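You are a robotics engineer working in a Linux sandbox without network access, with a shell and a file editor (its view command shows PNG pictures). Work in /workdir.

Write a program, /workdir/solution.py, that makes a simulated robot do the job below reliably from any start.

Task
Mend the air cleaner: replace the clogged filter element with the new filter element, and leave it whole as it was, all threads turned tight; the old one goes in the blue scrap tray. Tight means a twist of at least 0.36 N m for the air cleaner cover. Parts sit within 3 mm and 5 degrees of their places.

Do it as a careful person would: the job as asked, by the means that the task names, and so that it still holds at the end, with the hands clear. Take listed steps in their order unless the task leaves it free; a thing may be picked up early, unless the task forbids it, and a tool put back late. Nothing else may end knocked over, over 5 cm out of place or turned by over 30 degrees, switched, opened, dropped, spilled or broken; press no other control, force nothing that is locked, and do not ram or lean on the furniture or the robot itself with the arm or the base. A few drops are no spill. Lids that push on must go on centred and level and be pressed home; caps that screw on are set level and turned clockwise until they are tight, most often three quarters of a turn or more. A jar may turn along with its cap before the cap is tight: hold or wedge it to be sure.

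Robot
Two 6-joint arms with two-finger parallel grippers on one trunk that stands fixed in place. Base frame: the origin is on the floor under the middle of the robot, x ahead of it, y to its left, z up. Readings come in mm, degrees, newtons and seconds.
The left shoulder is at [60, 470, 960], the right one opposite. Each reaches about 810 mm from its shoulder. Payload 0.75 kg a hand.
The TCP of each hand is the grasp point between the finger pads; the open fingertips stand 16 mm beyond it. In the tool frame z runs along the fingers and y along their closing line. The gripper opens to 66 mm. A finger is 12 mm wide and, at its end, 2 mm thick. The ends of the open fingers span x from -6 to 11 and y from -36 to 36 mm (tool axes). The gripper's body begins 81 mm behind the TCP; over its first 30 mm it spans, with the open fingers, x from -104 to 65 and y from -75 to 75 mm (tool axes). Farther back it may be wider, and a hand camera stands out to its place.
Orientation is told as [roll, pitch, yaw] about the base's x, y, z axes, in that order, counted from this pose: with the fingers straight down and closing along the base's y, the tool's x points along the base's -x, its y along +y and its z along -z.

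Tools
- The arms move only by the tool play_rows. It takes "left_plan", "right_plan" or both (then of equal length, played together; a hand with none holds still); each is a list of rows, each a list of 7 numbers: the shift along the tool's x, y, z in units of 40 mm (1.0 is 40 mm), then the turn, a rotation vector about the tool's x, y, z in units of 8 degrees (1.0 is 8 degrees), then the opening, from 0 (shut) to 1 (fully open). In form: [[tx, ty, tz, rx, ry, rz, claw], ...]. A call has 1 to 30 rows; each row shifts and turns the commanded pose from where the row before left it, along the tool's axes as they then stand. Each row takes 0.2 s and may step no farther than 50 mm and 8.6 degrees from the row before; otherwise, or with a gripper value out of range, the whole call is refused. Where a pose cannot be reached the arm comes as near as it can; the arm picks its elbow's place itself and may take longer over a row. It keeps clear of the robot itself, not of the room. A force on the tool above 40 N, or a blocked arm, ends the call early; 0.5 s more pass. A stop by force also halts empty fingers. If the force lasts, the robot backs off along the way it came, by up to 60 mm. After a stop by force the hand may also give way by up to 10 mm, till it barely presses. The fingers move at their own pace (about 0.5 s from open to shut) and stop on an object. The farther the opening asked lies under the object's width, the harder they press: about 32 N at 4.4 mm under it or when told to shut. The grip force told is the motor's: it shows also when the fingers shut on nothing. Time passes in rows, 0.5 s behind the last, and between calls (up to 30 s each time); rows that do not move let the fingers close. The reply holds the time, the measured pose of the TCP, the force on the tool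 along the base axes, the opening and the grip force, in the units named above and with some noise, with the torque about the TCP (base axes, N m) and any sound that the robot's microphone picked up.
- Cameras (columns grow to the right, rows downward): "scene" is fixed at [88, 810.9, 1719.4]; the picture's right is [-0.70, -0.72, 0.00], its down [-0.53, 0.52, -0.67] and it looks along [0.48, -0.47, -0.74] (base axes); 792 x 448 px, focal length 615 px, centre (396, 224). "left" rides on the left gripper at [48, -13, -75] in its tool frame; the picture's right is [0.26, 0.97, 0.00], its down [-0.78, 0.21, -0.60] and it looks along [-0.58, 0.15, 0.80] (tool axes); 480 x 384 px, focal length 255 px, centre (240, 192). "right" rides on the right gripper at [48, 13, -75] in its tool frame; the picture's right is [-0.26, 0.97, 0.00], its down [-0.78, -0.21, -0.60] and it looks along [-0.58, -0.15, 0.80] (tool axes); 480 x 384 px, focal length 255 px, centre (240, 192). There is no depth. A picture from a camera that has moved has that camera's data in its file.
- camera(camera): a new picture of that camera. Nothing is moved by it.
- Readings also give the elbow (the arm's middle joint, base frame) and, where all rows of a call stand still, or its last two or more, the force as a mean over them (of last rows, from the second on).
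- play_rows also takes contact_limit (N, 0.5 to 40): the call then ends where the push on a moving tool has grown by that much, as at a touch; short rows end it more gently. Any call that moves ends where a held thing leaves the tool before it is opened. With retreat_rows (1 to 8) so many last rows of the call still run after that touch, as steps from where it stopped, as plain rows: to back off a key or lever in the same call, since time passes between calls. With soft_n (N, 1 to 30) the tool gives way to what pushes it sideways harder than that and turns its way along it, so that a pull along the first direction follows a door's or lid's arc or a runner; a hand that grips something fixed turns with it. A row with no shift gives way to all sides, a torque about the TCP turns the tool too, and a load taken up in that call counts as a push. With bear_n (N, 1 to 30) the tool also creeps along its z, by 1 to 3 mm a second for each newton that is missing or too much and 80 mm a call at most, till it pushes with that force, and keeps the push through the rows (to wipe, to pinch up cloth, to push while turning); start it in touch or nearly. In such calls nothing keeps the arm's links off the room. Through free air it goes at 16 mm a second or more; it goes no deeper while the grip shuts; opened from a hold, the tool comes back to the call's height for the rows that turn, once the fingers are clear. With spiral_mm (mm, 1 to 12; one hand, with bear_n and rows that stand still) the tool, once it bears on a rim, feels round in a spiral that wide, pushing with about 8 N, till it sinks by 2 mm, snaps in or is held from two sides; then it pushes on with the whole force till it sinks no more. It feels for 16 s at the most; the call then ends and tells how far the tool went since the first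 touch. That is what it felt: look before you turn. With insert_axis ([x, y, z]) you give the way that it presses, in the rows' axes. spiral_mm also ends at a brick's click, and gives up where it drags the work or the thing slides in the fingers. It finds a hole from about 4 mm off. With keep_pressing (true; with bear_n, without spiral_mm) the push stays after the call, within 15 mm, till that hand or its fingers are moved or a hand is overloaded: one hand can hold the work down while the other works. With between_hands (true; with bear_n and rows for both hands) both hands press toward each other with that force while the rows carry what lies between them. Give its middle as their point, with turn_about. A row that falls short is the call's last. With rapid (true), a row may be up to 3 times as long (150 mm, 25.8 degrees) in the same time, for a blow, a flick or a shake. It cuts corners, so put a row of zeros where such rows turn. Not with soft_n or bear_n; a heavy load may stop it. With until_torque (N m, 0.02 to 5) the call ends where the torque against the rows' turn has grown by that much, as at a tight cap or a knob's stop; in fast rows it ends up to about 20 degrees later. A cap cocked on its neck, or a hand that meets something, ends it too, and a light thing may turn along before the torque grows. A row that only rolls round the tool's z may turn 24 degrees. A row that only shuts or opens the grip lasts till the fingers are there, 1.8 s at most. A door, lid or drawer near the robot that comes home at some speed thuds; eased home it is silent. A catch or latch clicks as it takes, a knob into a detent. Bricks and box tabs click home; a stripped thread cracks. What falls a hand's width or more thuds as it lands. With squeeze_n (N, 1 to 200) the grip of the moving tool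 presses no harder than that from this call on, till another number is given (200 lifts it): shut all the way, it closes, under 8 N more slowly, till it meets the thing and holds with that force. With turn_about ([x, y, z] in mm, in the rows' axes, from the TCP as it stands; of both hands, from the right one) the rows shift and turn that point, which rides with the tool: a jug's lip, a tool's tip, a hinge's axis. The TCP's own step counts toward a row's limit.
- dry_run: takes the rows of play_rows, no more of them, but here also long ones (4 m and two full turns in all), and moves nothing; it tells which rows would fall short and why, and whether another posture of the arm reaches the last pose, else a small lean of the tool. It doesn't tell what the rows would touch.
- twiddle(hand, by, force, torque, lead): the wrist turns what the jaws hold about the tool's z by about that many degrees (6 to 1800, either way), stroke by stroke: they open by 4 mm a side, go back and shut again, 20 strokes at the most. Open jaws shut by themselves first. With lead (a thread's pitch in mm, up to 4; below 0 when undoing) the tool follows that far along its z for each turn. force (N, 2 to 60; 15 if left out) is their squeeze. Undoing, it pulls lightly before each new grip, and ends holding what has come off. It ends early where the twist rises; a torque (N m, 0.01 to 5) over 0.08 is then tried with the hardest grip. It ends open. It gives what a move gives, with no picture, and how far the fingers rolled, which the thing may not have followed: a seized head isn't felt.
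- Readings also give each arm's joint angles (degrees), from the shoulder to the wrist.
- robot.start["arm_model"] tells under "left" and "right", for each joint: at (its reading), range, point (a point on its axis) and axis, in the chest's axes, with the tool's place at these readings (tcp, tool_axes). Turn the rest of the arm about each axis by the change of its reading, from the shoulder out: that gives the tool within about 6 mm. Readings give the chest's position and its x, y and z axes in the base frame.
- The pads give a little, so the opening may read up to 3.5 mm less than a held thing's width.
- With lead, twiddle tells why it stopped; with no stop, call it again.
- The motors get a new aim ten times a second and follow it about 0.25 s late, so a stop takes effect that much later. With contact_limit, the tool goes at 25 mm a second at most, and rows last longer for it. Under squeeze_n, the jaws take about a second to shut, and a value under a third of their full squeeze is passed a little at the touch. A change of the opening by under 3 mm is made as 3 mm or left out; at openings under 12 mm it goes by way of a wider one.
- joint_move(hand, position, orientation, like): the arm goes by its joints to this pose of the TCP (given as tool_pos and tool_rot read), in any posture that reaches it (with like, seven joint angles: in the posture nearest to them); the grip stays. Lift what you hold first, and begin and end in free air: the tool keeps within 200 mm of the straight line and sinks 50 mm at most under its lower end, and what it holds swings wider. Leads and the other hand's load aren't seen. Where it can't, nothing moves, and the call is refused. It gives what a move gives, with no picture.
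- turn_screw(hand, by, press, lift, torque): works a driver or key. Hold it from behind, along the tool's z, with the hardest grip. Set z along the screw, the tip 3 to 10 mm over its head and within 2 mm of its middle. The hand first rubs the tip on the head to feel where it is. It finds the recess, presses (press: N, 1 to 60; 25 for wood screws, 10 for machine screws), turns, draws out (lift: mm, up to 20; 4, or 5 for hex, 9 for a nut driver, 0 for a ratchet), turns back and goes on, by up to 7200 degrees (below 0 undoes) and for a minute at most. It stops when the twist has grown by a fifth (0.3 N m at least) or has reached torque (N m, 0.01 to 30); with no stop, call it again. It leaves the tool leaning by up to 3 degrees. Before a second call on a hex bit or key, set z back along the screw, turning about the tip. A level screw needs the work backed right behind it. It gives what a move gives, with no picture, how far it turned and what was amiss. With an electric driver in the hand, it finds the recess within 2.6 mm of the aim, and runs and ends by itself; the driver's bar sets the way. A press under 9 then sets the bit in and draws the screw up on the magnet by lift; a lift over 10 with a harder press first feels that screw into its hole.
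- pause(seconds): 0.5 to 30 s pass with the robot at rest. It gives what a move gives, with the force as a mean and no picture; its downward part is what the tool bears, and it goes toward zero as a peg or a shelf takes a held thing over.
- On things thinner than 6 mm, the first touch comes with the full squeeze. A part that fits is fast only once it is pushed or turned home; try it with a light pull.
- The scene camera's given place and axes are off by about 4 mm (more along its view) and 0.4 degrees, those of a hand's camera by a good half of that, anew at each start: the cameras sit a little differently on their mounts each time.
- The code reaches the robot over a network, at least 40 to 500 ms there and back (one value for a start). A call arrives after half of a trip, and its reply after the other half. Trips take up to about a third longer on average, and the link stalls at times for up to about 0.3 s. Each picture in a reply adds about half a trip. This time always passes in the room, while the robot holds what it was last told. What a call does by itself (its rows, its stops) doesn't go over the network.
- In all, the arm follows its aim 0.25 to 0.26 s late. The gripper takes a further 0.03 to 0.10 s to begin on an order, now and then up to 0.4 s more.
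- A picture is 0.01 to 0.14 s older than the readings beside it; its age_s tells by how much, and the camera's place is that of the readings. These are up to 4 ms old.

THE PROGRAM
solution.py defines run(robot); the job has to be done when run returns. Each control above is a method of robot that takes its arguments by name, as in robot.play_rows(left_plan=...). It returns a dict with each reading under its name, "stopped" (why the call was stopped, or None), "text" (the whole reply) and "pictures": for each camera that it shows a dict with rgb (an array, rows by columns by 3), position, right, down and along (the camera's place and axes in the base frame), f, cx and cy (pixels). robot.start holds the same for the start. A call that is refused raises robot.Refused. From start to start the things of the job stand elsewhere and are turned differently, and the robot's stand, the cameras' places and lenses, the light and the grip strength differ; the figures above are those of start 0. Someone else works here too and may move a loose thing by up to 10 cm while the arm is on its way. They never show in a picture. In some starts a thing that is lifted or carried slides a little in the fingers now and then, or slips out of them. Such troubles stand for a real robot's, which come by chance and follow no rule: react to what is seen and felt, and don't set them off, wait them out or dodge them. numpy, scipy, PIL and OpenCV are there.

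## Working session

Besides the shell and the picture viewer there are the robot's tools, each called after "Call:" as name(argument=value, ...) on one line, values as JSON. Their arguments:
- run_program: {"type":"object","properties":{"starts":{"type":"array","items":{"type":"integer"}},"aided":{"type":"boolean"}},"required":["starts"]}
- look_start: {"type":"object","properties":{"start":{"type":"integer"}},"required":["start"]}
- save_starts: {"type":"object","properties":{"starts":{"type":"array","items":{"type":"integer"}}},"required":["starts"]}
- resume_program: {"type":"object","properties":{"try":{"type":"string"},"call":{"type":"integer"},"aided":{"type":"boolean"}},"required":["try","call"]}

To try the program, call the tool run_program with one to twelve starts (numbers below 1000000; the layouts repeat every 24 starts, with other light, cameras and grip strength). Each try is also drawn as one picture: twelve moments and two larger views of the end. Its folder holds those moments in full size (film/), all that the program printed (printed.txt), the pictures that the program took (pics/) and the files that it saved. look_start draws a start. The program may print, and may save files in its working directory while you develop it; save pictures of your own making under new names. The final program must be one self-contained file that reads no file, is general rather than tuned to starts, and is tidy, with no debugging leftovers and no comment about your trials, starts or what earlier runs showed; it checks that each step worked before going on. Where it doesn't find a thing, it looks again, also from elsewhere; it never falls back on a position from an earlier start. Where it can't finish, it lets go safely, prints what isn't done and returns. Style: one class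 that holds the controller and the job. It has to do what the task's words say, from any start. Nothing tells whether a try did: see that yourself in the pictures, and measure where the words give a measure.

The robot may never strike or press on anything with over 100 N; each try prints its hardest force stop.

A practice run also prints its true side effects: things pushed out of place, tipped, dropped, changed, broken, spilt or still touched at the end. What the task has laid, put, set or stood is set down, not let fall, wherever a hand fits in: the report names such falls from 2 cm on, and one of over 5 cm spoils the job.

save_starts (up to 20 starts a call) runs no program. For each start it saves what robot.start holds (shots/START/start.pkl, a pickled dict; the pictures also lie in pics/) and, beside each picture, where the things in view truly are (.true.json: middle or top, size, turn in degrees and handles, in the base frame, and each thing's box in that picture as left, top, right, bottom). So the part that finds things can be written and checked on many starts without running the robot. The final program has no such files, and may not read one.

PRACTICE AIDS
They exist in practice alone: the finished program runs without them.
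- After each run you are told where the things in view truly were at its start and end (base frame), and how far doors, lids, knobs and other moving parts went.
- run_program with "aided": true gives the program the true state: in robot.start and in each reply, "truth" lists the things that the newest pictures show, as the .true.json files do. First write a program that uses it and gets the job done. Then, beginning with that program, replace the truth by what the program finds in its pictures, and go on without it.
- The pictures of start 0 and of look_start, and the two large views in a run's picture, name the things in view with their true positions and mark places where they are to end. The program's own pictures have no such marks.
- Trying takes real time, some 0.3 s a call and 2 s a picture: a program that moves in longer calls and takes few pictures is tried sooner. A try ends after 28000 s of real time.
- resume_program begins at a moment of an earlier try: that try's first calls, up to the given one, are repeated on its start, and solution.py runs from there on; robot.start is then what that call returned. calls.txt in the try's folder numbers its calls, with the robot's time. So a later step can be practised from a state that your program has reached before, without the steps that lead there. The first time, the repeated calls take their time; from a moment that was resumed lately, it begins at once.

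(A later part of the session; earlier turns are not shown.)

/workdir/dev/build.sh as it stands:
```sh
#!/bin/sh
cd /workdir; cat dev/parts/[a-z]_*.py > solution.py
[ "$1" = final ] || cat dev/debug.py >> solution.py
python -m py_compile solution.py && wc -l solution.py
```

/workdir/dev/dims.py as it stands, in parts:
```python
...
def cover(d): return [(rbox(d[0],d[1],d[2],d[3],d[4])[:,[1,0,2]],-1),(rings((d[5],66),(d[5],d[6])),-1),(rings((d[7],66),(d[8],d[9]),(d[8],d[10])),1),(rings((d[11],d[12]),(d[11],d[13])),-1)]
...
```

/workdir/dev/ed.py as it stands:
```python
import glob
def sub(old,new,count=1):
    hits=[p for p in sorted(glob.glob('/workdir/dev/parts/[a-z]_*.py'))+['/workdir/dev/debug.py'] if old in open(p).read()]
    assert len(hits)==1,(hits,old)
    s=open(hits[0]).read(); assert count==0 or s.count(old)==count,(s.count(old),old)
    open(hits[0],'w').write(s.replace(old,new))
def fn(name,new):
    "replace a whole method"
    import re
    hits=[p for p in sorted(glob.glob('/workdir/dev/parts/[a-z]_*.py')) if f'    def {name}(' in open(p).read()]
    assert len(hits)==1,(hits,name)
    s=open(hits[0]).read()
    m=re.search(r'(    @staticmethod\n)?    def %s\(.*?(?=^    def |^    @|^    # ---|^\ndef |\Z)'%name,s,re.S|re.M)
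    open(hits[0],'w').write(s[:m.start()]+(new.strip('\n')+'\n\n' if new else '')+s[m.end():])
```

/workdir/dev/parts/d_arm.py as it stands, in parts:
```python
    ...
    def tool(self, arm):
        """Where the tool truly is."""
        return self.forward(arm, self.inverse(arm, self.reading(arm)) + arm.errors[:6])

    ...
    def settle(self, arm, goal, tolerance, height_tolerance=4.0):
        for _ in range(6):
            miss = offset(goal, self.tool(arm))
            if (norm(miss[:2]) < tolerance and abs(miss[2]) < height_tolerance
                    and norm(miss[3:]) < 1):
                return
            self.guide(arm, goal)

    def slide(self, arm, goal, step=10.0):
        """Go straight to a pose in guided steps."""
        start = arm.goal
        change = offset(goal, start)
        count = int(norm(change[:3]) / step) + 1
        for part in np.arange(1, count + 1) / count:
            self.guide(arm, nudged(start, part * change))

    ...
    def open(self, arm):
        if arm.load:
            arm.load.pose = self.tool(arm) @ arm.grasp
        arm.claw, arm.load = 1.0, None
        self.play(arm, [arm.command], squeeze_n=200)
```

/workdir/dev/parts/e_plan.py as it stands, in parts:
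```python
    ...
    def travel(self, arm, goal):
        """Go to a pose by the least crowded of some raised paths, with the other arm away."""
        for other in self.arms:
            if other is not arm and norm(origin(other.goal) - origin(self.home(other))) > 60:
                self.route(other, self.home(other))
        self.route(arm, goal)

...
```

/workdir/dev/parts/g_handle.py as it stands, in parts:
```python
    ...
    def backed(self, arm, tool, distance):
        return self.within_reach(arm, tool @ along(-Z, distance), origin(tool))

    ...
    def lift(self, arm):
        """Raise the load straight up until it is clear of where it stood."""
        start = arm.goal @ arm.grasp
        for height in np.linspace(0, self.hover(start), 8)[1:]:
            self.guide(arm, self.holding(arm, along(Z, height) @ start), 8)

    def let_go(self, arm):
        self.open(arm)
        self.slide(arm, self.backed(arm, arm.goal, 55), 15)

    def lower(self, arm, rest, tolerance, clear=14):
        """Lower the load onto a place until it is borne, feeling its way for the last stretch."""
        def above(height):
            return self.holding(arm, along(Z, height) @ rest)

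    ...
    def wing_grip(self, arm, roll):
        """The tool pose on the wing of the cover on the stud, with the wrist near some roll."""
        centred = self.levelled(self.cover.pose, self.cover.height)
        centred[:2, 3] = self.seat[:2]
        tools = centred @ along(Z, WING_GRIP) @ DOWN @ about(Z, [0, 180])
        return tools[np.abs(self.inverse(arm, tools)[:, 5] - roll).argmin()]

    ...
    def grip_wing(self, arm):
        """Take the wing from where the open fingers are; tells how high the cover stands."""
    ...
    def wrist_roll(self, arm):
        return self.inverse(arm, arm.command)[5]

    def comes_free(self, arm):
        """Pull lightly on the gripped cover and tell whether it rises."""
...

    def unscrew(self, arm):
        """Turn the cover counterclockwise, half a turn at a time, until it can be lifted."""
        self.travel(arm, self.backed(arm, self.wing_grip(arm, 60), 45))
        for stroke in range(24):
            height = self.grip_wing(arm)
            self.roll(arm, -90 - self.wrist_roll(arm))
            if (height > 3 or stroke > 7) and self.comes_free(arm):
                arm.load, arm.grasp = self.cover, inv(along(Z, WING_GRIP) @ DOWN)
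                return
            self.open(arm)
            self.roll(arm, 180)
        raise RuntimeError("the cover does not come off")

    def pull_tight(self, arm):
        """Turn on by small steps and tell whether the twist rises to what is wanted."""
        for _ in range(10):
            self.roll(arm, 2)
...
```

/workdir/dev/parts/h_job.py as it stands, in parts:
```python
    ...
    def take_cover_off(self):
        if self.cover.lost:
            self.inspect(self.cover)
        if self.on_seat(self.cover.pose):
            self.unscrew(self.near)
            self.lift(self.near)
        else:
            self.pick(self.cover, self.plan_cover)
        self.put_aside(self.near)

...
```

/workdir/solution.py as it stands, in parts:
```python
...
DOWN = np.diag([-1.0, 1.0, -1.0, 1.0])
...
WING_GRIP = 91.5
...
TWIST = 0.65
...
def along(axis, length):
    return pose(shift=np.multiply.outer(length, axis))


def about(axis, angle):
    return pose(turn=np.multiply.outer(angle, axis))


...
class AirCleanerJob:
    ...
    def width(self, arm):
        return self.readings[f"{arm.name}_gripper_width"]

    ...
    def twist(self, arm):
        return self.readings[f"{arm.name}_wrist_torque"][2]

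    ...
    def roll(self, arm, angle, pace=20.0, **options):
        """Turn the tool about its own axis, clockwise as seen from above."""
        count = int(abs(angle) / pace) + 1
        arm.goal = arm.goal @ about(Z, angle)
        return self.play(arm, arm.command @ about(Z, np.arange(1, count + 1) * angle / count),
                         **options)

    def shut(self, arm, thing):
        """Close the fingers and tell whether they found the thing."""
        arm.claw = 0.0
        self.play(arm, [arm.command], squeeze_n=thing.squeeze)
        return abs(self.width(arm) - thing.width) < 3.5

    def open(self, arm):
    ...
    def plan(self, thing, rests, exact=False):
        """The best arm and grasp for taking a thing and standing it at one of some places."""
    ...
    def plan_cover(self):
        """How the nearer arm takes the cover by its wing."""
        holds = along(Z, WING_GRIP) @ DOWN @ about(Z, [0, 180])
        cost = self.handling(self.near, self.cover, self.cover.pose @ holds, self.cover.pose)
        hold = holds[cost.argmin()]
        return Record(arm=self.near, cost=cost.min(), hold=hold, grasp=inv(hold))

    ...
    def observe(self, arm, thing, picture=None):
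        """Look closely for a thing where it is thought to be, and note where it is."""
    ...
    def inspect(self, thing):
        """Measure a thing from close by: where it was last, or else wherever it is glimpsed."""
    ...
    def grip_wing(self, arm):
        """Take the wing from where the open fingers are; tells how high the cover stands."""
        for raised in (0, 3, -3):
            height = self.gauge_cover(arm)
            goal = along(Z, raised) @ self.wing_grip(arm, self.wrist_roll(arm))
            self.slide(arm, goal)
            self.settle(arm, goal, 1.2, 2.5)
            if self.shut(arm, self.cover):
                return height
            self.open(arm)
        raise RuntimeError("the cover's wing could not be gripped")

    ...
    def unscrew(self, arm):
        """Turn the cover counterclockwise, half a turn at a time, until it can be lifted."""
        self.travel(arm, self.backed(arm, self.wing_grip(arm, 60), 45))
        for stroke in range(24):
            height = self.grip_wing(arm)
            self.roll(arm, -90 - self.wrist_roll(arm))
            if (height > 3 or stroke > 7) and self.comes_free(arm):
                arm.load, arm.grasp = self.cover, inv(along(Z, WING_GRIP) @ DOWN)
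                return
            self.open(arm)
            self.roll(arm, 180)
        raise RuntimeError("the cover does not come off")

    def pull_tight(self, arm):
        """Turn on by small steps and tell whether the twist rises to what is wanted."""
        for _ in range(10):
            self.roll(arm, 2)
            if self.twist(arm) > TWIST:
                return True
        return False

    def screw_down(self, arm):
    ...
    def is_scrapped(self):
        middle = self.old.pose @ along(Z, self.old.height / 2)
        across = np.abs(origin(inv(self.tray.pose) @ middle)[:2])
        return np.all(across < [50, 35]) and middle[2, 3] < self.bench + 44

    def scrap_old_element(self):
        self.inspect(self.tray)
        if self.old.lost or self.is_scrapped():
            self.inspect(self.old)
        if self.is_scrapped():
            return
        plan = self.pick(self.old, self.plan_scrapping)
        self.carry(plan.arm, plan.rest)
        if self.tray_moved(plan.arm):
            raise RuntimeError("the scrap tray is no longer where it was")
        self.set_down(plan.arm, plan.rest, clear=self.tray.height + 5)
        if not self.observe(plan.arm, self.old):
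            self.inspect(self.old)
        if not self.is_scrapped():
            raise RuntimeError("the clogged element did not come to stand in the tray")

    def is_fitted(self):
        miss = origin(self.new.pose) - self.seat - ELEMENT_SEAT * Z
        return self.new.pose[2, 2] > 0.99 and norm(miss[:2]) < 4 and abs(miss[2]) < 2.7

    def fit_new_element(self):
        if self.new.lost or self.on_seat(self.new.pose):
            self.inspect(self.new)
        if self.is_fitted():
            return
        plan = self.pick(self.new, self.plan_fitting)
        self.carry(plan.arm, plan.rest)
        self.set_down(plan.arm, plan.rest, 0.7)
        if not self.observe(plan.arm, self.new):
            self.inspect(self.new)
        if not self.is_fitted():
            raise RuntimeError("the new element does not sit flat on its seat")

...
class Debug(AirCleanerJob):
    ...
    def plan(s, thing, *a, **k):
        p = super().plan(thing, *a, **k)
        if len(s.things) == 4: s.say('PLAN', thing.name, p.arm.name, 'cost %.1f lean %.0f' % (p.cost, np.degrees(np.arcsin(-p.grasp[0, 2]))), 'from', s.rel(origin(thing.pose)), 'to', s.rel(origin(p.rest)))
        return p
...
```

```bash
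cd /workdir/dev; cat > /tmp/e1.py <<'EOF'
from ed import *
sub('''        for _ in range(10):
            self.roll(arm, 2)
            if self.twist(arm) > TWIST:
                return True
        return False
''','''        for step in range(25):
            self.roll(arm, 2)
            if self.twist(arm) > TWIST:
                return True
            if step > 7 and self.twist(arm) < TWIST / 2:
                break
        return False
''')
sub('''        return abs(self.width(arm) - thing.width) < 3.5
''','''        excess = self.width(arm) - thing.width
        if thing is self.cover and excess > 3.5:
            # That is the hub below the wing, so the fingers reach deeper than they seem to.
            thing.grip = min(thing.grip + 1.3, WING_GRIP + 4)
        return abs(excess) < 3.5
''')
sub('along(Z, WING_GRIP) @ DOWN @ about(Z, [0, 180])\n        return tools','along(Z, self.cover.grip) @ DOWN @ about(Z, [0, 180])\n        return tools')
sub('holds = along(Z, WING_GRIP) @','holds = along(Z, self.cover.grip) @')
sub('inv(along(Z, WING_GRIP) @ DOWN)','inv(along(Z, self.cover.grip) @ DOWN)')
sub('for raised in (0, 3, -3):','for raised in (0, 2, -3, 4):')
sub('''        if not self.observe(plan.arm, self.old):
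            self.inspect(self.old)''','''        if not (self.observe(plan.arm, self.old) and self.is_scrapped()):
            self.inspect(self.old)''')
sub('''        if not self.observe(plan.arm, self.new):
            self.inspect(self.new)''','''        if not (self.observe(plan.arm, self.new) and self.is_fitted()):
            self.inspect(self.new)''')
EOF
PYTHONPATH=. python /tmp/e1.py; ./build.sh; grep -n WING_GRIP ../solution.py; cd ../runs; grep -n -B8 -A14 "^STEP" 017_start37/out.txt | cut -c1-200
```

```text
1325 solution.py
42:WING_GRIP = 91.5
117:                            grip=WING_GRIP, width=11.3, squeeze=200)
535:            thing.grip = min(thing.grip + 1.3, WING_GRIP + 4)
113-  100 l shut/grip_wing/unscrew/take_cover_of t157 [ 0.2 -0.2 93.5] err [ 0.2 -0.2 -1.7  0.1 -0.   0.1] trim [-0.9 -1.   1.3] j7 90 F [1.6, -1.8, -0.3] Tz -0.05 w 11.2 33.0
114-  101 l roll/unscrew/take_cover_off t160 [-0.1 -0.2 93.8] err [-0.1 -0.2 -1.5 -0.   0.1 -0.3] trim [-0.9 -1.   1.3] j7 -90 F [-0.9, 0.2, -0.1] Tz 0.03 w 11.2 32.9
115-  102 l comes_free/unscrew/take_cover_off t161 [-0.1 -0.  94.5] err [-0.1 -0.  -6.8  0.   0.1 -0. ] trim [-0.8 -0.9  1.3] j7 -90 F [0.2, -0.4, -3.6] Tz 0.02 w 11.2 33.1
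116-  103 l comes_free/unscrew/take_cover_off t161 [-1.4  1.5 96.3] err [-1.4  1.5 -9.   0.6  0.6 -0. ] trim [-0.7 -0.8  1.3] j7 -90 F [-0.7, 1.4, -6.4] Tz -0.01 w 11.2 33.1
117-  104 l comes_free/unscrew/take_cover_off t162 [ -0.2  -0.  101.2] err [-0.2 -0.  -8.   0.3  0.4  0. ] trim [ 0.3 -1.9  1.3] j7 -90 F [-1.3, 0.9, -5.3] Tz -0.03 w 11.2 33.5
118-  105 l lift/take_cover_off t163 [  0.7  -0.8 114.8] err [ 0.7 -0.8 -6.4  0.4  0.4  0. ] trim [ 0.4 -1.9  6.9] j7 -90 F [1.2, -0.9, -7.2] Tz 0.02 w 11.2 33.1
119-  106 l lift/take_cover_off t164 [  0.5   0.1 131.2] err [ 0.5  0.1 -2.  -0.1 -0.2  0.1] trim [-0.1 -1.3 11.4] j7 -90 F [0.8, -1.8, -5.4] Tz 0.01 w 11.2 32.7
120-  107 l lift/take_cover_off t166 [  0.3  -0.1 146.4] err [-0. -0. -0.  0.  0.  0.] trim [0. 0. 0.] j7 -90 F [0.9, -0.3, 0.8] Tz -0.01 w 0.0 26.2 stopped in row 2 (left hand): the held thing left t
121:STEP take_cover_off
122-  108 l open/let_go/recover/recover t167 [  0.3  -0.1 146.4] err [-0. -0. -0.  0.  0.  0.] trim [0. 0. 0.] j7 -90 F [-0.8, 0.4, -0.6] Tz -0.01 w 65.8 0.1
123-  109 l slide/let_go/recover/recover t168 [ -0.3   0.4 157. ] err [-0.5  0.5 -3.1  0.4  0.3 -0. ] trim [0. 0. 0.] j7 -90 F [-5.2, 4.4, -4.8] Tz -0.01 w 65.8 0.0
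124-  110 l slide/let_go/recover/recover t170 [ -0.1  -0.3 170.4] err [-0.3 -0.3 -3.6  0.2  0.3  0. ] trim [ 0.4 -0.3  2.2] j7 -90 F [-1.6, 1.6, -3.9] Tz 0.02 w 65.8 0.1
125-  111 l slide/let_go/recover/recover t171 [  0.1   0.5 186.6] err [ 0.   0.5 -1.1  0.2  0.1  0. ] trim [ 0.6 -0.1  4.7] j7 -90 F [-4.1, 3.5, -4.3] Tz 0.04 w 65.8 0.1
126-  112 l slide/let_go/recover/recover t172 [  0.4   0.5 204.8] err [ 0.3  0.4  3.4 -0.2 -0.3  0.2] trim [ 0.6 -0.5  4.7] j7 -91 F [-4.3, 4.7, -4.1] Tz 0.03 w 65.8 0.1
127-ANCHOR 113
128-  114 l travel/look_at/inspect/take_cover_of t176 [-40.2  44.1 167.9] err [ 0.7 -0.5 -9.8  1.2  1.2  0.3] trim [0. 0. 0.] j7 -0 F [7.0, -7.5, 2.8] Tz 0.04 w 65.8 0.0
129-SEE 115 cover [ 0.6 -0.2  3.8] top [ 0.1  0.  69.8] tilt [-0.5  0.2] yaw 44 m 0.99 s 0.99 n 94 y 0.00 sd [0.3 0.4 0.7 0.4 0.8 0.7]
130-  116 l travel/unscrew/take_cover_off t180 [ -2.8   1.5 133.3] err [-2.8  1.5 -6.9  0.8  0.6 -0.1] trim [0. 0. 0.] j7 89 F [-7.1, 7.1, -2.4] Tz 0.02 w 65.8 0.0
131-SEE 117 cover [-0.3 -0.3  3.9] top [ 0.2 -0.3 69.9] tilt [0.4 0. ] yaw 43 m 0.96 s 0.96 n 89 y 0.00 sd [0.3 0.4 0.5 0.5 0.4 0.4]
132-  118 l slide/grip_wing/unscrew/take_cover_o t181 [  0.    0.  132.5] err [0.  0.  1.2 0.3 0.1 0.1] trim [ 2.  -1.   4.8] j7 89 F [-1.2, 1.4, 2.2] Tz 0.0 w 65.8 0.1
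133-  119 l slide/grip_wing/unscrew/take_cover_o t182 [  1.1  -1.4 125.1] err [ 1.1 -1.4  2.8 -0.2 -0.2  0.1] trim [ 2.  -1.1  4.8] j7 89 F [0.5, -1.1, 4.2] Tz 0.0 w 65.8 0.0
134-  120 l slide/grip_wing/unscrew/take_cover_o t182 [  1.   -0.4 113.9] err [ 1.  -0.4  0.6 -0.2 -0.  -0.4] trim [ 1.2 -0.1  2.9] j7 90 F [1.9, -0.8, 2.9] Tz 0.01 w 65.8 0.0
135-  121 l slide/grip_wing/unscrew/take_cover_o t184 [ -0.1   1.2 105. ] err [-0.1  1.2  0.6 -0.1  0.1 -0.1] trim [0.5 0.2 2.9] j7 90 F [1.4, -1.3, 4.5] Tz -0.06 w 65.8 0.1
136-  122 l slide/grip_wing/unscrew/take_cover_o t184 [ 0.4  0.2 96.6] err [ 0.4  0.2  1.2 -0.2  0.1  0.1] trim [ 0.6 -0.6  2.9] j7 90 F [1.9, -1.3, 4.2] Tz -0.05 w 65.8 0.2
137-  123 l shut/grip_wing/unscrew/take_cover_of t186 [ 0.8  0.7 95.4] err [ 0.8  0.7  0.  -0.1 -0.1  0.2] trim [ 0.6 -0.6  2.9] j7 90 F [2.0, -1.4, 6.9] Tz 0.0 w 11.2 32.6
138-  124 l roll/unscrew/take_cover_off t187 [-1.3 -3.8 95.6] err [-0. -0. -0.  0.  0. -0.] trim [0. 0. 0.] j7 48 F [0.4, 0.1, -1.2] Tz -0.88 w 26.8 32.1 stopped in row 6 (left hand): the arm was bloc
139-  125 l comes_free/unscrew/take_cover_off t188 [-0.5 -2.5 96.6] err [ 0.8  1.3 -5.   0.1  0.1  2.3] trim [0. 0. 0.] j7 45 F [-3.7, 3.0, -0.4] Tz -0.03 w 11.2 31.2
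140-  126 l comes_free/unscrew/take_cover_off t189 [ -1.2  -2.  100. ] err [ 0.1  1.8 -5.6  0.3  0.6  3.4] trim [-0.5 -0.9  0. ] j7 44 F [-3.3, 4.0, -4.7] Tz -0.01 w 11.2 32.6
141-  127 l comes_free/unscrew/take_cover_off t190 [ -1.   -2.7 102.9] err [ 0.3  1.1 -6.7  0.3  0.6  1.6] trim [-0.6 -2.2  0. ] j7 46 F [-2.1, 1.7, -5.0] Tz 0.07 w 11.2 33.3
142-  128 l lift/take_cover_off t192 [ -0.6  -3.8 115. ] err [-0. -0. -0. -0. -0.  0.] trim [0. 0. 0.] j7 47 F [-2.2, 2.8, -2.1] Tz 0.01 w 0.0 25.9 stopped in row 3 (left hand): the held thing left th
143:STEP take_cover_off
144-  129 l open/let_go/recover/recover t193 [ -0.5  -3.7 115.1] err [ 0.1  0.1  0.1  0.1 -0.   0. ] trim [0. 0. 0.] j7 47 F [-2.2, 3.2, -1.0] Tz -0.01 w 65.8 0.0
145-  130 l slide/let_go/recover/recover t194 [ -1.5  -2.8 122.2] err [-0.7  1.2 -6.5  0.6  0.4 -0. ] trim [-0.1 -0.1  0. ] j7 47 F [-2.1, 2.9, -4.8] Tz -0.01 w 65.8 0.1
146-  131 l slide/let_go/recover/recover t195 [ -0.8  -3.9 138.5] err [ 0.3  0.3 -4.   0.6  0.6  0.1] trim [ 0.4 -0.9  4.6] j7 47 F [1.1, -1.7, -2.6] Tz 0.02 w 65.8 0.2
147-  132 l slide/let_go/recover/recover t196 [ -0.1  -5.3 152.4] err [ 1.2 -0.9 -3.9  0.4  0.6  0.1] trim [ 0.2 -1.1  7.4] j7 47 F [0.4, -0.5, -5.1] Tz -0.01 w 65.8 0.1
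148-  133 l slide/let_go/recover/recover t198 [ -1.3  -4.8 168.8] err [ 0.3 -0.3 -1.2  0.  -0.1 -0.1] trim [-0.6 -0.5 10.1] j7 47 F [0.3, 0.3, -5.3] Tz 0.01 w 65.8 0.1
149-ANCHOR 134
150-  135 l travel/look_at/inspect/take_cover_of t201 [-40.2  41.  168.1] err [ 0.2 -1.3 -9.6  1.5  1.1 -0.3] trim [0. 0. 0.] j7 0 F [6.9, -6.9, 3.4] Tz -0.01 w 65.8 0.1
151-SEE 136 cover [ 0.1 -0.2  3.8] top [ 0.   0.2 69.8] tilt [-0.1  0.3] yaw 84 m 1.00 s 0.89 n 84 y 0.00 sd [0.4 0.4 0.9 0.4 0.9 0.6]
152-  137 l travel/unscrew/take_cover_off t203 [ -2.4   2.2 132.9] err [-2.4  2.2 -7.4  0.8  0.7 -0.1] trim [0. 0. 0.] j7 49 F [-8.4, 8.5, -4.1] Tz 0.02 w 65.8 0.0
153-SEE 138 cover [-0.1 -0.3  4.2] top [ 0.2 -0.2 70.2] tilt [0.3 0.1] yaw 84 m 0.92 s 0.92 n 87 y 0.00 sd [0.3 0.4 0.6 0.5 0.4 0.4]
154-  139 l slide/grip_wing/unscrew/take_cover_o t204 [ -0.7   0.7 130.4] err [-0.7  0.7 -1.   0.6  0.6 -0.1] trim [ 1.7 -1.5  5.2] j7 49 F [-4.5, 3.4, -0.5] Tz 0.01 w 65.8 0.0
155-  140 l slide/grip_wing/unscrew/take_cover_o t205 [  1.5  -1.8 125. ] err [ 1.5 -1.8  2.6 -0.2 -0.3 -0.2] trim [ 2.2 -2.   5.2] j7 49 F [2.5, -1.6, 4.3] Tz -0.02 w 65.8 0.2
156-  141 l slide/grip_wing/unscrew/take_cover_o t206 [  0.5  -0.6 114. ] err [ 0.5 -0.6  0.5 -0.2 -0.3 -0.1] trim [ 1.1 -0.8  3.4] j7 49 F [2.6, -1.8, 4.7] Tz 0.05 w 65.8 0.1
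157-  142 l slide/grip_wing/unscrew/take_cover_o t207 [ -0.1  -0.3 105.6] err [-0.1 -0.3  1.  -0.2 -0.1  0. ] trim [ 0.7 -0.3  3.4] j7 49 F [1.9, -1.2, 3.7] Tz -0.04 w 65.8 0.0
--
193-  176 l lower/lower/set_down/put_aside t244 [ 64.9 386.2 -25.9] err [ 1.3  0.   5.3 -0.  -0.4 -0.3] trim [ 1.  -0.4  2.6] j7 -52 F [-1.4, 0.4, 14.3] Tz -0.05 w 11.2 33.0
194-TOUCH -4.7
195-  177 l set_down/put_aside/take_cover_off t244 [ 64.9 386.2 -26. ] err [ 1.3  0.   2.2 -0.  -0.4 -0.3] trim [ 0.1 -0.4  2.6] j7 -52 F [2.5, 1.4, 10.0] Tz -0.11 w 11.2 33.2
196-  178 l open/let_go/set_down/put_aside/take_ t246 [ 63.  385.9 -27.7] err [-0.7 -0.3  0.5 -0.1 -0.1  0.2] trim [ 0.1 -0.4  2.6] j7 -52 F [-0.8, -0.2, 2.1] Tz 0.05 w 65.5 0.0
197-  179 l slide/let_go/set_down/put_aside t247 [ 56.2 385.2 -25.6] err [ -7.4  -1.  -11.1  -0.3   2.    0.2] trim [ 0.6 -0.2  2.6] j7 -52 F [0.4, 0.0, -6.2] Tz 0.02 w 65.5 0.1
198-  180 l slide/let_go/set_down/put_aside t248 [ 61.9 386.   -4. ] err [-1.7 -0.1 -3.3 -0.1  1.   0.1] trim [ 5.7  0.5 10.4] j7 -52 F [1.2, 0.5, -5.9] Tz 0.03 w 65.5 0.0
199-  181 l slide/let_go/set_down/put_aside t249 [ 63.6 385.8  11.9] err [ 0.  -0.3 -1.2 -0.   0.3  0. ] trim [ 6.9  0.6 12.7] j7 -52 F [0.0, -0.3, -7.0] Tz 0.06 w 65.5 0.1
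200-  182 l slide/let_go/set_down/put_aside t250 [ 64.2 386.2  25.1] err [ 0.6  0.1 -1.7 -0.   0.2  0. ] trim [ 6.9  0.8 12.7] j7 -52 F [0.7, 0.5, -5.4] Tz 0.07 w 65.5 0.0
201:STEP scrap_old_element
202-  183 l travel/look_at/inspect/scrap_old_ele t254 [-133.3  253.4  117.5] err [ 0.7  1.  -1.7  0.   0.4  0.4] trim [0. 0. 0.] j7 0 F [5.2, -0.7, 2.2] Tz 0.01 w 65.5 0.1
203-SEE 184 scrap tray [ -36.7  200.6 -110.6] top [-35.1 200.2 -80.6] tilt [ 3.  -0.7] yaw 81 m 0.97 s 0.86 n 31 y 0.00 sd [0.5 0.8 2.  0.9 1.2 0.7]
204-PLAN clogged element left cost 21.1 lean -38 from [ 0.  0. -2.] to [ -35.1  200.2 -109. ]
205-  185 l travel/approach/pick/scrap_old_eleme t258 [-18.9 -47.5 102.8] err [-2.9  1.7 -8.6  1.   0.6 -0.1] trim [0. 0. 0.] j7 52 F [-9.1, 16.3, -2.4] Tz -0.1 w 65.5 0.0
206-SEE 186 clogged element [-0.6 -0.9 -2.8] top [-0.4 -0.8 59.2] tilt [0.2 0.1] yaw 0 m 0.97 s 0.97 n 110 y 0.12 sd [ 0.3  0.3  0.4  2.2  0.4 14.8]
207-  187 l slide/approach/pick/scrap_old_elemen t259 [-14.  -44.6  94.6] err [-0.  -1.8 -7.3  1.1  0.7 -0.3] trim [ 2.1 -1.2  6. ] j7 52 F [7.1, -13.8, 2.8] Tz 0.07 w 65.5 0.0
208-  188 l slide/approach/pick/scrap_old_elemen t260 [-12.2 -36.9  85.4] err [-0.4 -0.6 -7.   1.   0.5 -0.1] trim [ 2.1  0.1 11.2] j7 51 F [10.5, -17.6, -0.8] Tz 0.03 w 65.5 0.1
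209-  189 l slide/approach/pick/scrap_old_elemen t261 [ -8.9 -28.4  81.4] err [ 0.8  1.3 -1.4  0.2  0.2  0.1] trim [ 2.3  0.5 16.1] j7 50 F [10.0, -17.4, -0.1] Tz 0.06 w 65.5 0.1
210-  190 l settle/approach/pick/scrap_old_eleme t262 [ -9.  -28.2  81.7] err [ 0.8  1.5 -1.2  0.1  0.1  0.1] trim [ 1.7 -0.4 16.1] j7 49 F [5.8, -10.1, -1.4] Tz 0.01 w 65.5 0.0
211-  191 l settle/approach/pick/scrap_old_eleme t262 [ -9.1 -28.2  81.8] err [ 0.7  1.5 -1.1  0.1  0.1  0.1] trim [ 1.2 -1.5 16.1] j7 49 F [0.5, 0.7, -2.8] Tz -0.09 w 65.5 0.2
212-  192 l settle/approach/pick/scrap_old_eleme t263 [ -9.2 -28.7  82.6] err [ 0.5  1.  -0.3 -0.1 -0.1  0.1] trim [ 0.8 -2.5 16.1] j7 49 F [1.1, -1.5, -1.8] Tz 0.07 w 65.5 0.2
213-SEE 193 clogged element [-0.9 -1.2 -2.2] top [-0.4 -1.3 59.8] tilt [ 0.4 -0. ] yaw 0 m 0.91 s 0.91 n 96 y 0.12 sd [ 0.5  0.4  0.3  2.5  0.5 14.8]
214-  194 l slide/approach/pick/scrap_old_elemen t264 [ -9.1 -27.7  74.8] err [-0.9 -2.7 -1.5 -0.2 -0.1 -0.1] trim [ 0.4 -3.2 16.1] j7 49 F [9.8, -16.4, -0.5] Tz 0.1 w 65.5 0.2
215-  195 l slide/approach/pick/scrap_old_elemen t265 [ -7.4 -21.5  70. ] err [-0.8 -1.2  0.2 -0.2 -0.1 -0. ] trim [ 1.  -1.3 16.1] j7 48 F [9.4, -14.0, -0.8] Tz 0.07 w 65.5 0.1
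--
253-TOUCH -1.3
254-  231 l set_down/scrap_old_element t300 [-36.1 201.6 -62.2] err [ 0.   0.7  2.6  0.   0.1 -0.2] trim [ 0.5 -0.6  5.5] j7 3 F [1.1, -0.2, 5.4] Tz 0.07 w 56.4 12.3
255-  232 l open/let_go/set_down/scrap_old_eleme t300 [-36.8 201.8 -62.9] err [-0.7  0.9  1.9 -0.   0.1 -0.2] trim [ 0.5 -0.6  5.5] j7 3 F [4.8, -1.7, 0.7] Tz -0.03 w 66.0 0.1
256-  233 l slide/let_go/set_down/scrap_old_elem t302 [-34.8 199.5 -56.6] err [-4.8  3.7 -3.   0.4  0.7 -0.2] trim [ 1.  -1.3  5.5] j7 3 F [-2.6, 1.7, -3.2] Tz -0.07 w 66.0 0.0
257-  234 l slide/let_go/set_down/scrap_old_elem t303 [-25.  191.7 -43.8] err [-1.1  0.8 -1.5  0.6  0.8 -0. ] trim [ 4.4 -3.8  7.6] j7 3 F [-3.1, 1.4, -2.5] Tz -0.08 w 66.0 0.1
258-  235 l slide/let_go/set_down/scrap_old_elem t304 [-19.1 186.4 -35.5] err [-1.5  0.5 -4.4  0.3  0.5  0.3] trim [ 5.2 -4.4  7.6] j7 3 F [-0.9, 1.2, -5.7] Tz 0.0 w 66.0 0.1
259-  236 l slide/let_go/set_down/scrap_old_elem t305 [-12.1 181.3 -22.4] err [-0.6  0.5 -2.6  0.2  0.3  0.1] trim [ 6.2 -4.7 10.7] j7 3 F [-0.7, 0.5, -5.9] Tz 0.03 w 66.0 0.0
260-SEE 237 clogged element [ -33.8  202.1 -111.9] top [-34.  202.9 -49.9] tilt [-0.1  0.7] yaw 144 m 0.89 s 0.89 n 95 y 0.09 sd [ 0.3  0.3  0.3  2.9  0.6 14.7]
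261:STEP fit_new_element
262-PLAN new element right cost 14.6 lean -45 from [  19.9 -308.5 -114.3] to [ 0.  0. -2.]
263-  238 l travel/approach/pick/fit_new_element t309 [-80.  404.9 245.7] err [ 0.5 -0.1 -8.2 -0.5  1.6 -0.3] trim [0. 0. 0.] j7 0 F [1.0, 1.0, -5.0] Tz 0.02 w 66.0 0.0
264-  239 r travel/approach/pick/fit_new_element t314 [  -9.8 -259.8   -9.1] err [ 0.3 -3.5 -1.  -0.8  0.2 -0. ] trim [0. 0. 0.] j7 -48 F [-4.6, -9.3, 2.2] Tz -0.14 w 66.0 0.0
265-SEE 240 new element [  19.2 -307.1 -114.1] top [  19.8 -307.1  -52.1] tilt [0.5 0. ] yaw -0 m 0.97 s 0.97 n 111 y 0.64 sd [ 0.3  0.3  0.4  2.8  2.1 14.6]
266-  241 r slide/approach/pick/fit_new_element t315 [  -5.3 -260.4  -16.6] err [ 0.7  2.6 -0.3  0.2 -0.2  0.2] trim [-0.2  2.4  0. ] j7 -47 F [1.2, 3.0, 1.8] Tz -0.13 w 66.0 0.0
267-  242 r slide/approach/pick/fit_new_element t316 [  -1.2 -269.2  -26.1] err [ 0.7  0.6 -1.5  0.  -0.1  0. ] trim [-0.6  0.6  0. ] j7 -46 F [1.5, 5.1, 0.5] Tz -0.14 w 66.0 0.0
268-  243 r slide/approach/pick/fit_new_element t317 [   2.5 -277.   -34.6] err [ 0.3 -0.6 -1.9 -0.  -0.1  0.1] trim [-1.1  0.2  0. ] j7 -46 F [1.7, 4.1, 0.8] Tz -0.11 w 66.0 0.0
269-SEE 244 new element [  19.  -306.9 -114.2] top [  19.6 -306.9  -52.2] tilt [0.6 0. ] yaw -0 m 0.98 s 0.98 n 110 y 0.60 sd [ 0.3  0.2  0.3  2.9  2.  14.6]
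270-  245 r slide/approach/pick/fit_new_element t318 [   5.4 -281.   -37.7] err [ 0.3  0.5  0.9 -0.1 -0.1 -0.3] trim [-1.3  0.6  0. ] j7 -46 F [-2.7, -5.0, 1.3] Tz 0.13 w 66.0 0.0
271-  246 r slide/approach/pick/fit_new_element t319 [   8.6 -286.4  -43.1] err [ 0.6  0.2  1.4  0.   0.2 -0.3] trim [-1.5  0.3  0. ] j7 -46 F [0.9, 2.6, 1.6] Tz -0.14 w 66.0 0.1
272-  247 r slide/approach/pick/fit_new_element t320 [  10.1 -291.7  -49.8] err [-0.8 -0.   0.7 -0.2 -0.1  0.1] trim [-1.9  0.1  0. ] j7 -45 F [1.0, 3.1, 1.1] Tz -0.14 w 66.0 0.1
273-  248 r slide/approach/pick/fit_new_element t321 [  14.2 -295.8  -53.4] err [ 0.4  1.   3.   0.1 -0.2  0.1] trim [-1.3  0.2  0. ] j7 -45 F [0.2, 1.5, 2.9] Tz -0.16 w 66.0 0.1
274-  249 r slide/approach/pick/fit_new_element t322 [  17.  -302.1  -61.7] err [ 0.3 -0.3  0.6  0.1 -0.2  0.2] trim [-1.6 -0.5 -2.1] j7 -44 F [1.0, 1.3, 2.4] Tz -0.19 w 66.0 0.1
275-  250 r slide/approach/pick/fit_new_element t323 [  20.2 -306.4  -67. ] err [ 0.5  0.5  1.2  0.2 -0.1  0.3] trim [-1.7 -0.4 -2.1] j7 -44 F [0.7, 1.3, 2.8] Tz -0.04 w 66.0 0.1
--
315-TOUCH -0.9
316-  288 r set_down/fit_new_element t360 [ 1.6  1.8 43.9] err [ 0.7  1.  14.9  0.4 -0.2  0.2] trim [-3.2 -0.  11.9] j7 -148 F [-0.9, -1.1, 6.1] Tz 0.09 w 56.2 13.1
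317-  289 r open/let_go/set_down/fit_new_element t362 [ 2.6  1.7 44.4] err [ 1.6  0.9 15.4  0.4 -0.3 -0.1] trim [-3.2 -0.  11.9] j7 -147 F [3.6, 7.3, 1.6] Tz -0.05 w 66.0 0.0
318-  290 r slide/let_go/set_down/fit_new_elemen t363 [ -7.8 -10.3  17.1] err [ -2.3  -4.1 -21.9  -2.4   1.5  -0.1] trim [-4.3 -0.7  1.2] j7 -146 F [6.0, 15.0, -2.7] Tz -0.04 w 66.0 0.1
319-  291 r slide/let_go/set_down/fit_new_elemen t364 [-12.3 -13.7  43.3] err [-0.4 -0.5 -5.6 -0.9  0.5 -0. ] trim [-2.7  2.2 16.5] j7 -145 F [5.1, 14.9, -2.8] Tz -0.07 w 66.0 0.1
320-  292 r slide/let_go/set_down/fit_new_elemen t366 [-17.6 -19.9  58.1] err [ 0.7  0.3 -0.8 -0.2  0.1  0.1] trim [-2.4  2.5 20.4] j7 -144 F [5.9, 13.6, -1.9] Tz -0.1 w 66.0 0.1
321-  293 r slide/let_go/set_down/fit_new_elemen t367 [-24.2 -25.7  69. ] err [0.5 1.4 0.2 0.  0.1 0.1] trim [-2.9  2.4 20.4] j7 -144 F [5.3, 11.9, -2.7] Tz 0.12 w 66.0 0.0
322-SEE 294 new element [ 0.5  0.6 -2.3] top [ 0.3  1.  59.7] tilt [-0.2  0.3] yaw 48 m 0.94 s 0.94 n 105 y 0.55 sd [ 0.3  0.2  0.3  2.7  1.6 14.7]
323:STEP put_cover_on
324-  296 r travel/approach/pick/put_cover_on t376 [ -84.7 -674.3  252.3] err [-4.2  0.8 -1.6  0.1  0.4  0.2] trim [0. 0. 0.] j7 -0 F [-5.0, 1.6, -3.1] Tz -0.02 w 66.0 0.1
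325-  297 l travel/approach/pick/put_cover_on t378 [ 61.9 385.6  57.8] err [-1.8  0.6 -0.9  0.   0.2 -0.2] trim [0. 0. 0.] j7 -52 F [1.6, -0.3, 3.1] Tz -0.03 w 66.0 0.1
326-SEE 298 cover [  63.7  384.4 -117.5] top [ 64.1 384.6 -51.5] tilt [0.3 0.1] yaw 60 m 0.95 s 0.95 n 86 y 0.00 sd [0.5 0.6 0.8 0.7 0.6 0.5]
327-  299 l slide/approach/pick/put_cover_on t379 [ 63.4 385.6  45.5] err [-0.4  0.8 -1.6 -0.   0.1 -0.1] trim [ 1.2 -0.4  0. ] j7 -52 F [1.8, 0.6, 3.9] Tz -0.08 w 66.0 0.0
328-  300 l slide/approach/pick/put_cover_on t380 [ 64.2 384.6  34.7] err [ 0.3 -0.1 -0.9 -0.1  0.3  0.4] trim [ 1.5 -1.   0. ] j7 -52 F [2.8, 0.1, 3.3] Tz -0.06 w 66.0 0.1
329-  301 l slide/approach/pick/put_cover_on t381 [ 63.9 384.5  22.8] err [-0.2 -0.1 -1.2 -0.1  0.1  0.1] trim [ 1.3 -0.9  0. ] j7 -52 F [1.6, 0.4, 3.5] Tz 0.02 w 66.0 0.0
330-SEE 302 cover [  63.7  384.7 -117.7] top [ 64.1 384.8 -51.7] tilt [0.3 0. ] yaw 59 m 0.95 s 0.95 n 86 y 0.00 sd [0.4 0.4 0.6 0.6 0.5 0.4]
331-  303 l slide/approach/pick/put_cover_on t382 [ 64.8 384.5  13.9] err [ 0.8 -0.1 -1.8 -0.1  0.1 -0. ] trim [ 1.4 -0.8  0. ] j7 -52 F [1.7, -0.1, 3.7] Tz 0.04 w 66.0 0.0
332-  304 l slide/approach/pick/put_cover_on t383 [ 64.4 384.7   5.8] err [ 0.3  0.  -1.5 -0.1 -0.2 -0.1] trim [ 0.9 -0.7  0. ] j7 -52 F [1.7, 1.4, 4.1] Tz 0.05 w 66.0 0.1
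333-  305 l slide/approach/pick/put_cover_on t384 [ 63.6 384.4  -2.9] err [-0.5 -0.3 -1.8 -0.1 -0.1 -0. ] trim [ 0.7 -0.7  0. ] j7 -52 F [1.1, 0.3, 4.2] Tz 0.02 w 66.0 0.1
334-  306 l slide/approach/pick/put_cover_on t385 [ 64.1 384.9 -10.9] err [ 0.   0.2 -1.5  0.3 -0.1  0. ] trim [ 1.  -0.5  0. ] j7 -52 F [2.2, 0.7, 3.5] Tz 0.05 w 66.0 0.1
335-  307 l slide/approach/pick/put_cover_on t386 [ 64.1 385.  -18.9] err [ 0.   0.2 -1.1  0.3  0.2 -0. ] trim [ 1.  -0.6  0. ] j7 -52 F [2.2, 0.4, 4.0] Tz -0.06 w 66.0 0.0
336-  308 l slide/approach/pick/put_cover_on t387 [ 63.6 383.9 -28. ] err [-0.4 -0.9 -1.9 -0.  -0.1 -0.1] trim [ 1.  -0.8  0. ] j7 -52 F [1.6, 1.4, 3.9] Tz -0.05 w 66.0 0.1
337-  309 l shut/pick/put_cover_on t388 [ 63.1 383.4 -29.2] err [-0.9 -1.4 -3.1 -0.   0.1 -0.1] trim [ 1.  -0.8  0. ] j7 -52 F [0.4, 0.0, 4.1] Tz 0.01 w 11.2 33.2
--
420-  389 l roll/pull_tight/screw_down/put_cover t520 [-0.3 -0.3 91.2] err [-0.6 -0.5 -0.  -0.3  0.2  7.4] trim [0. 0. 0.] j7 60 F [0.9, -3.0, 1.8] Tz 0.68 w 13.0 33.5
421-  390 l open/screw_down/put_cover_on t521 [-0.2  0.3 91.3] err [-0.5  0.1  0.1 -0.   0.1  2.9] trim [0. 0. 0.] j7 64 F [-1.4, -0.2, -1.4] Tz 0.04 w 66.0 0.0
422-SEE 391 cover [ 0.2 -0.2  0.9] top [ 0.2 -0.3 66.9] tilt [ 0.  -0.1] yaw 82 m 0.83 s 0.67 n 72 y 0.00 sd [0.3 0.3 0.5 0.4 0.2 0.3]
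423-  392 l open/let_go/put_cover_on t522 [-0.2  0.3 91.3] err [-0.5  0.1  0.1 -0.   0.1  2.9] trim [0. 0. 0.] j7 64 F [-1.2, 1.4, 0.1] Tz 0.03 w 66.0 0.1
424-  393 l slide/let_go/put_cover_on t523 [-1.   1.4 98.7] err [-1.3  1.3 -6.3  0.7  0.7  1.3] trim [ 0.3 -0.1  0. ] j7 66 F [-0.2, 0.3, -2.3] Tz 0.03 w 66.0 0.0
425-  394 l slide/let_go/put_cover_on t524 [ -0.1   0.8 111.5] err [-0.3  0.7 -7.2  0.5  0.4  0.6] trim [ 1.2 -1.   4.4] j7 66 F [0.5, -0.8, -5.6] Tz 0.03 w 66.0 0.0
426-  395 l slide/let_go/put_cover_on t526 [  1.   -0.2 130.6] err [ 0.8 -0.3 -1.9  0.4  0.3  0.3] trim [ 1.5 -1.5  9.5] j7 67 F [0.5, -0.3, -5.3] Tz 0.03 w 66.0 0.1
427-  396 l slide/let_go/put_cover_on t527 [  1.4  -0.4 144. ] err [ 1.3 -0.6 -2.3  0.3  0.2 -0. ] trim [ 0.9 -1.2  9.5] j7 67 F [0.2, -0.7, -6.0] Tz 0.0 w 66.0 0.0
428:STEP scrap_old_element
429-ANCHOR 397
430-  398 l travel/look_at/inspect/scrap_old_ele t531 [-131.3  246.8  118.8] err [-1.   0.  -2.7  0.2  0.7 -0. ] trim [0. 0. 0.] j7 0 F [3.9, -1.3, 3.3] Tz -0.05 w 66.0 0.1
431-SEE 399 scrap tray [ -36.8  200.  -110.4] top [-35.5 200.  -80.4] tilt [ 2.6 -0. ] yaw 80 m 0.94 s 0.92 n 33 y 0.00 sd [0.5 0.8 1.9 1.  1.2 0.7]
432-  400 l travel/look_at/inspect/scrap_old_ele t533 [-80.9 223.9  47.1] err [-1.2 -0.9  0.3 -0.   0.2 -0.3] trim [0. 0. 0.] j7 0 F [0.8, -0.6, 4.4] Tz 0.03 w 66.0 0.1
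433-SEE 401 clogged element [ -33.6  202.3 -111.8] top [-34.2 202.7 -49.8] tilt [-0.6  0.3] yaw 144 m 1.00 s 1.00 n 117 y 0.17 sd [ 0.3  0.3  0.7  1.  11.5  9.6]
434:STEP clear_hands
435-  402 l clear_hands t536 [-80.3 404.  246.2] err [ 0.2 -1.  -7.8 -0.5  1.3 -0.2] trim [0. 0. 0.] j7 0 F [0.1, -0.3, -4.6] Tz -0.01 w 66.0 0.0
```

```bash
cd /workdir/runs; sed -n 296,318p 017_start37/out.txt | cut -c1-190; echo; for r in 016_* 017_*; do echo "$r $(grep -A1 -E '^  [0-9]+ . open/let_go/set_down' $r/out.txt | grep -v '^--' | sed -E 's/.* err \[ *([-0-9.]+) +([-0-9.]+) +([-0-9.]+).*/\3/' | tr '\n' ' ')"; done
```

```text
HOLD True [ 1.2 -0.2 47. ] change [ 0.1 -0.2 -0.1  0.2  0.1  0.2]
  270 r lower/lower/set_down/fit_new_element t344 [ 2.4  0.3 60.3] err [ 1.5 -0.5  1.3  0.2 -0.  -0.2] trim [-1.8  0.9  2.9] j7 -149 F [0.4, 0.9, 3.4] Tz -0.11 w 56.2 12.8
  271 r settle/lower/lower/set_down t345 [ 0.7 -0.4 57.4] err [-0.2 -1.2 -1.6 -0.1  0.1  0.2] trim [-2.9  1.2  2.9] j7 -149 F [-2.9, -6.7, 0.5] Tz 0.06 w 56.2 13.2
  272 r settle/lower/lower/set_down t346 [-0.7 -0.  55. ] err [-1.6 -0.8 -4.  -0.6  0.1  0.1] trim [-2.7  2.   2.9] j7 -149 F [-4.5, -11.8, 0.1] Tz 0.07 w 56.2 13.3
  273 r settle/lower/lower/set_down t346 [-0.4  1.3 56.2] err [-1.3  0.5 -2.9 -0.1  0.   0.1] trim [-1.6  2.6  5.7] j7 -149 F [-2.0, -3.5, 2.0] Tz -0.09 w 56.2 13.3
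  274 r settle/lower/lower/set_down t347 [-0.3  1.3 56.2] err [-1.2  0.5 -2.9 -0.1 -0.   0.1] trim [-0.7  2.2  7.7] j7 -149 F [-4.0, -7.1, -0.6] Tz 0.04 w 56.2 12.5
  275 r settle/lower/lower/set_down t348 [-0.5  0.8 55.9] err [-1.4  0.  -3.2 -0.3  0.1  0.2] trim [0.2 1.8 9.7] j7 -149 F [-2.8, -8.6, -1.9] Tz 0.08 w 56.2 13.5
  276 r settle/lower/lower/set_down t349 [ 0.6  0.6 58.4] err [-0.3 -0.2 -0.6 -0.3  0.1  0.1] trim [ 1.2  1.8 11.9] j7 -149 F [-4.5, -9.0, -1.7] Tz 0.11 w 56.2 12.9
  277 r lower/lower/set_down/fit_new_element t350 [ 2.6  1.4 59.9] err [ 1.7  0.6  3.9  0.3  0.1 -0.3] trim [ 1.4  1.9 11.9] j7 -149 F [-1.2, -3.4, -0.3] Tz -0.05 w 56.2 13.2
  278 r lower/lower/set_down/fit_new_element t351 [ 2.6  1.3 59.1] err [ 1.7  0.5  6.1  0.1 -0.2  0. ] trim [ 0.2  1.5 11.9] j7 -149 F [1.3, 3.9, 2.7] Tz -0.05 w 56.2 12.7
  279 r lower/lower/set_down/fit_new_element t352 [ 2.3  0.5 55. ] err [ 1.4 -0.3  5.   0.2 -0.1 -0.2] trim [-1.   1.1 11.9] j7 -148 F [1.4, 3.5, 1.6] Tz -0.11 w 56.2 12.7
  280 r lower/lower/set_down/fit_new_element t353 [ 1.9  0.4 52.6] err [ 1.  -0.4  5.6  0.3 -0.2 -0.2] trim [-2.   1.3 11.9] j7 -148 F [1.2, 4.6, 2.5] Tz -0.1 w 56.2 12.7
  281 r lower/lower/set_down/fit_new_element t354 [ 0.3 -0.4 50.7] err [-0.6 -1.2  6.7 -0.1  0.   0.2] trim [-2.7  1.6 11.9] j7 -148 F [-2.9, -9.7, 1.0] Tz 0.07 w 56.2 12.5
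  282 r lower/lower/set_down/fit_new_element t354 [ 0.4  0.4 48.4] err [-0.5 -0.4  7.4  0.1  0.1 -0. ] trim [-2.3  2.4 11.9] j7 -148 F [-1.4, -3.9, 1.3] Tz -0.08 w 56.2 13.1
  283 r lower/lower/set_down/fit_new_element t356 [ 0.9  0.9 45.8] err [0.  0.1 7.8 0.1 0.1 0.1] trim [-1.9  2.6 11.9] j7 -148 F [-1.8, -3.2, 2.2] Tz -0.08 w 56.2 13.0
  284 r lower/lower/set_down/fit_new_element t356 [ 0.9  1.1 44.7] err [ 0.   0.3  9.7  0.  -0.2 -0.1] trim [-1.9  2.5 11.9] j7 -147 F [-3.3, -11.2, 3.3] Tz -0.01 w 56.2 13.4
  285 r lower/lower/set_down/fit_new_element t357 [ 1.1  1.5 44.6] err [ 0.2  0.7 12.6  0.1 -0.2 -0.1] trim [-1.9  2.3 11.9] j7 -147 F [-1.9, -4.3, 6.1] Tz -0.11 w 56.2 12.9
  286 r lower/lower/set_down/fit_new_element t358 [ 1.7  2.3 44.7] err [ 0.8  1.5 15.7  0.3 -0.6  0. ] trim [-2.1  1.9 11.9] j7 -147 F [-2.1, -4.2, 7.1] Tz -0.08 w 56.2 13.0
  287 r lower/lower/set_down/fit_new_element t359 [ 1.6  2.  44.2] err [ 0.7  1.2 18.1  0.5 -0.3  0.2] trim [-2.7  0.8 11.9] j7 -147 F [-2.6, -5.3, 8.0] Tz 0.06 w 56.2 13.3
TOUCH -0.9
  288 r set_down/fit_new_element t360 [ 1.6  1.8 43.9] err [ 0.7  1.  14.9  0.4 -0.2  0.2] trim [-3.2 -0.  11.9] j7 -148 F [-0.9, -1.1, 6.1] Tz 0.09 w 56.2 13.1
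  289 r open/let_go/set_down/fit_new_element t362 [ 2.6  1.7 44.4] err [ 1.6  0.9 15.4  0.4 -0.3 -0.1] trim [-3.2 -0.  11.9] j7 -147 F [3.6, 7.3, 1.6] Tz -0.05 w 66.0 0.0
  290 r slide/let_go/set_down/fit_new_elemen t363 [ -7.8 -10.3  17.1] err [ -2.3  -4.1 -21.9  -2.4   1.5  -0.1] trim [-4.3 -0.7  1.2] j7 -146 F [6.0, 15.0, -2.7] Tz -0.04 w 66.0 0.1

016_start10 0.7 -6.1 -0.5 -10.1 0.7 -12.2 
016_start16 -1.3 -9.7 2. -10.5 1.2 -12.2 
016_start17 -0.5 -7. 2.2 -0.6 5.2 -26. 
016_start19 -2.8 -5.8 -3.5 LAG [ 5.   7.8 32.4  2.7 -1.5 -0.3] rows 3 joints [61.5, 66.6, 0.0, 39.5, -0.4, 45.0, -1.6] "0\nright_joint angles: [61.5, 66.6, 0.0, 39.5, -0.4, 45.0, -1.6]\nright_elbow: [203.0, -207.0, 1024.9]\nright joints allow a turn about the tool's z of: [170.0, -170.0]\nchest position: [0.1, 0.0, 959.8]\nchest axes: [[1.0, 0.0, 0.0], [0.0, 1.0, 0.0], [0.0, 0.0, 1.0]]\nstops so far: 1, the hardest at 40 N" 13.4 -0.1 
016_start2 -0.9 -8.6 3.7 -18.5 1.9 -20.1 
016_start22 -0.5 -6.7 8.1 2.3 -1.2 -8.9 -0.2 -8.8 
016_start3 -1.6 -10.8 1.2 -7.7 -0.8 -17. 
016_start6 -0.4 -8.7 -0.3 -7.4 1.3 -0.6 
017_start24 -0.5 -12.1 0.5 -5.8 4.9 -17.2 2.3 -7.5 
017_start25 1.8 -9.2 -1.4 -6.8 1.2 -14.1 
017_start28 0.2 -12.8 4.5 -2.5 11.9 -22.3 
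017_start29 -0.2 -4.1 3.8 -11.1 18.8 -1.2 
017_start31 -2.5 -6.6 0.6 -8.9 6.8 -22.1 
017_start32 -0.2 -6. 0.8 -8.6 2. -17. 
017_start33 -3.2 -5.6 -1.4 -11.9 3.9 -18.8 
017_start35 -1. -7.5 -0.5 -10. 6.9 -17.3 
017_start37 0.5 -11.1 1.9 -3. 15.4 -21.9 
017_start38 0.2 -6.8 -0.2 -9.8 9.4 -13.2 
017_start39 -0.2 -7.2 2.3 -9.8 3.5 -12.3 
017_start42 -3.8 -5.6 0.8 -3.8 1.7 -11. 
```

```bash
cd /workdir/dev; cat > /tmp/e2.py <<'EOF'
from ed import *
fn('let_go','''
    def let_go(self, arm):
        """Open and draw back; a small rise comes first, or friction would make the hand dip."""
        self.open(arm)
        arm.goal = along(Z, self.tool(arm)[2, 3] - arm.goal[2, 3]) @ arm.goal
        self.settle(arm, self.backed(arm, along(Z, 10) @ arm.goal, 0), 4, 7)
        self.slide(arm, self.backed(arm, arm.goal, 48), 17)
''')
fn('unscrew','''
    def unscrew(self, arm):
        """Turn the cover counterclockwise, half a turn at a time, until it can be lifted."""
        self.travel(arm, self.backed(arm, self.wing_grip(arm, 60), 45))
        height = self.grip_wing(arm)
        if height > 3 and self.comes_free(arm):
            return
        for stroke in range(24):
            blocked = self.roll(arm, -90 - self.wrist_roll(arm))
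            if not blocked and (height > 3 or stroke > 7) and self.comes_free(arm):
                return
            self.open(arm)
            self.roll(arm, 90 - self.wrist_roll(arm))
            height = self.grip_wing(arm)
        raise RuntimeError("the cover does not come off")
''')
sub('''            self.unscrew(self.near)
            self.lift(self.near)
''','''            self.unscrew(self.near)
            self.near.load, self.near.grasp = self.cover, inv(along(Z, self.cover.grip) @ DOWN)
            self.lift(self.near)
''')
EOF
PYTHONPATH=. python /tmp/e2.py; ./build.sh
```

```text
1331 solution.py
```

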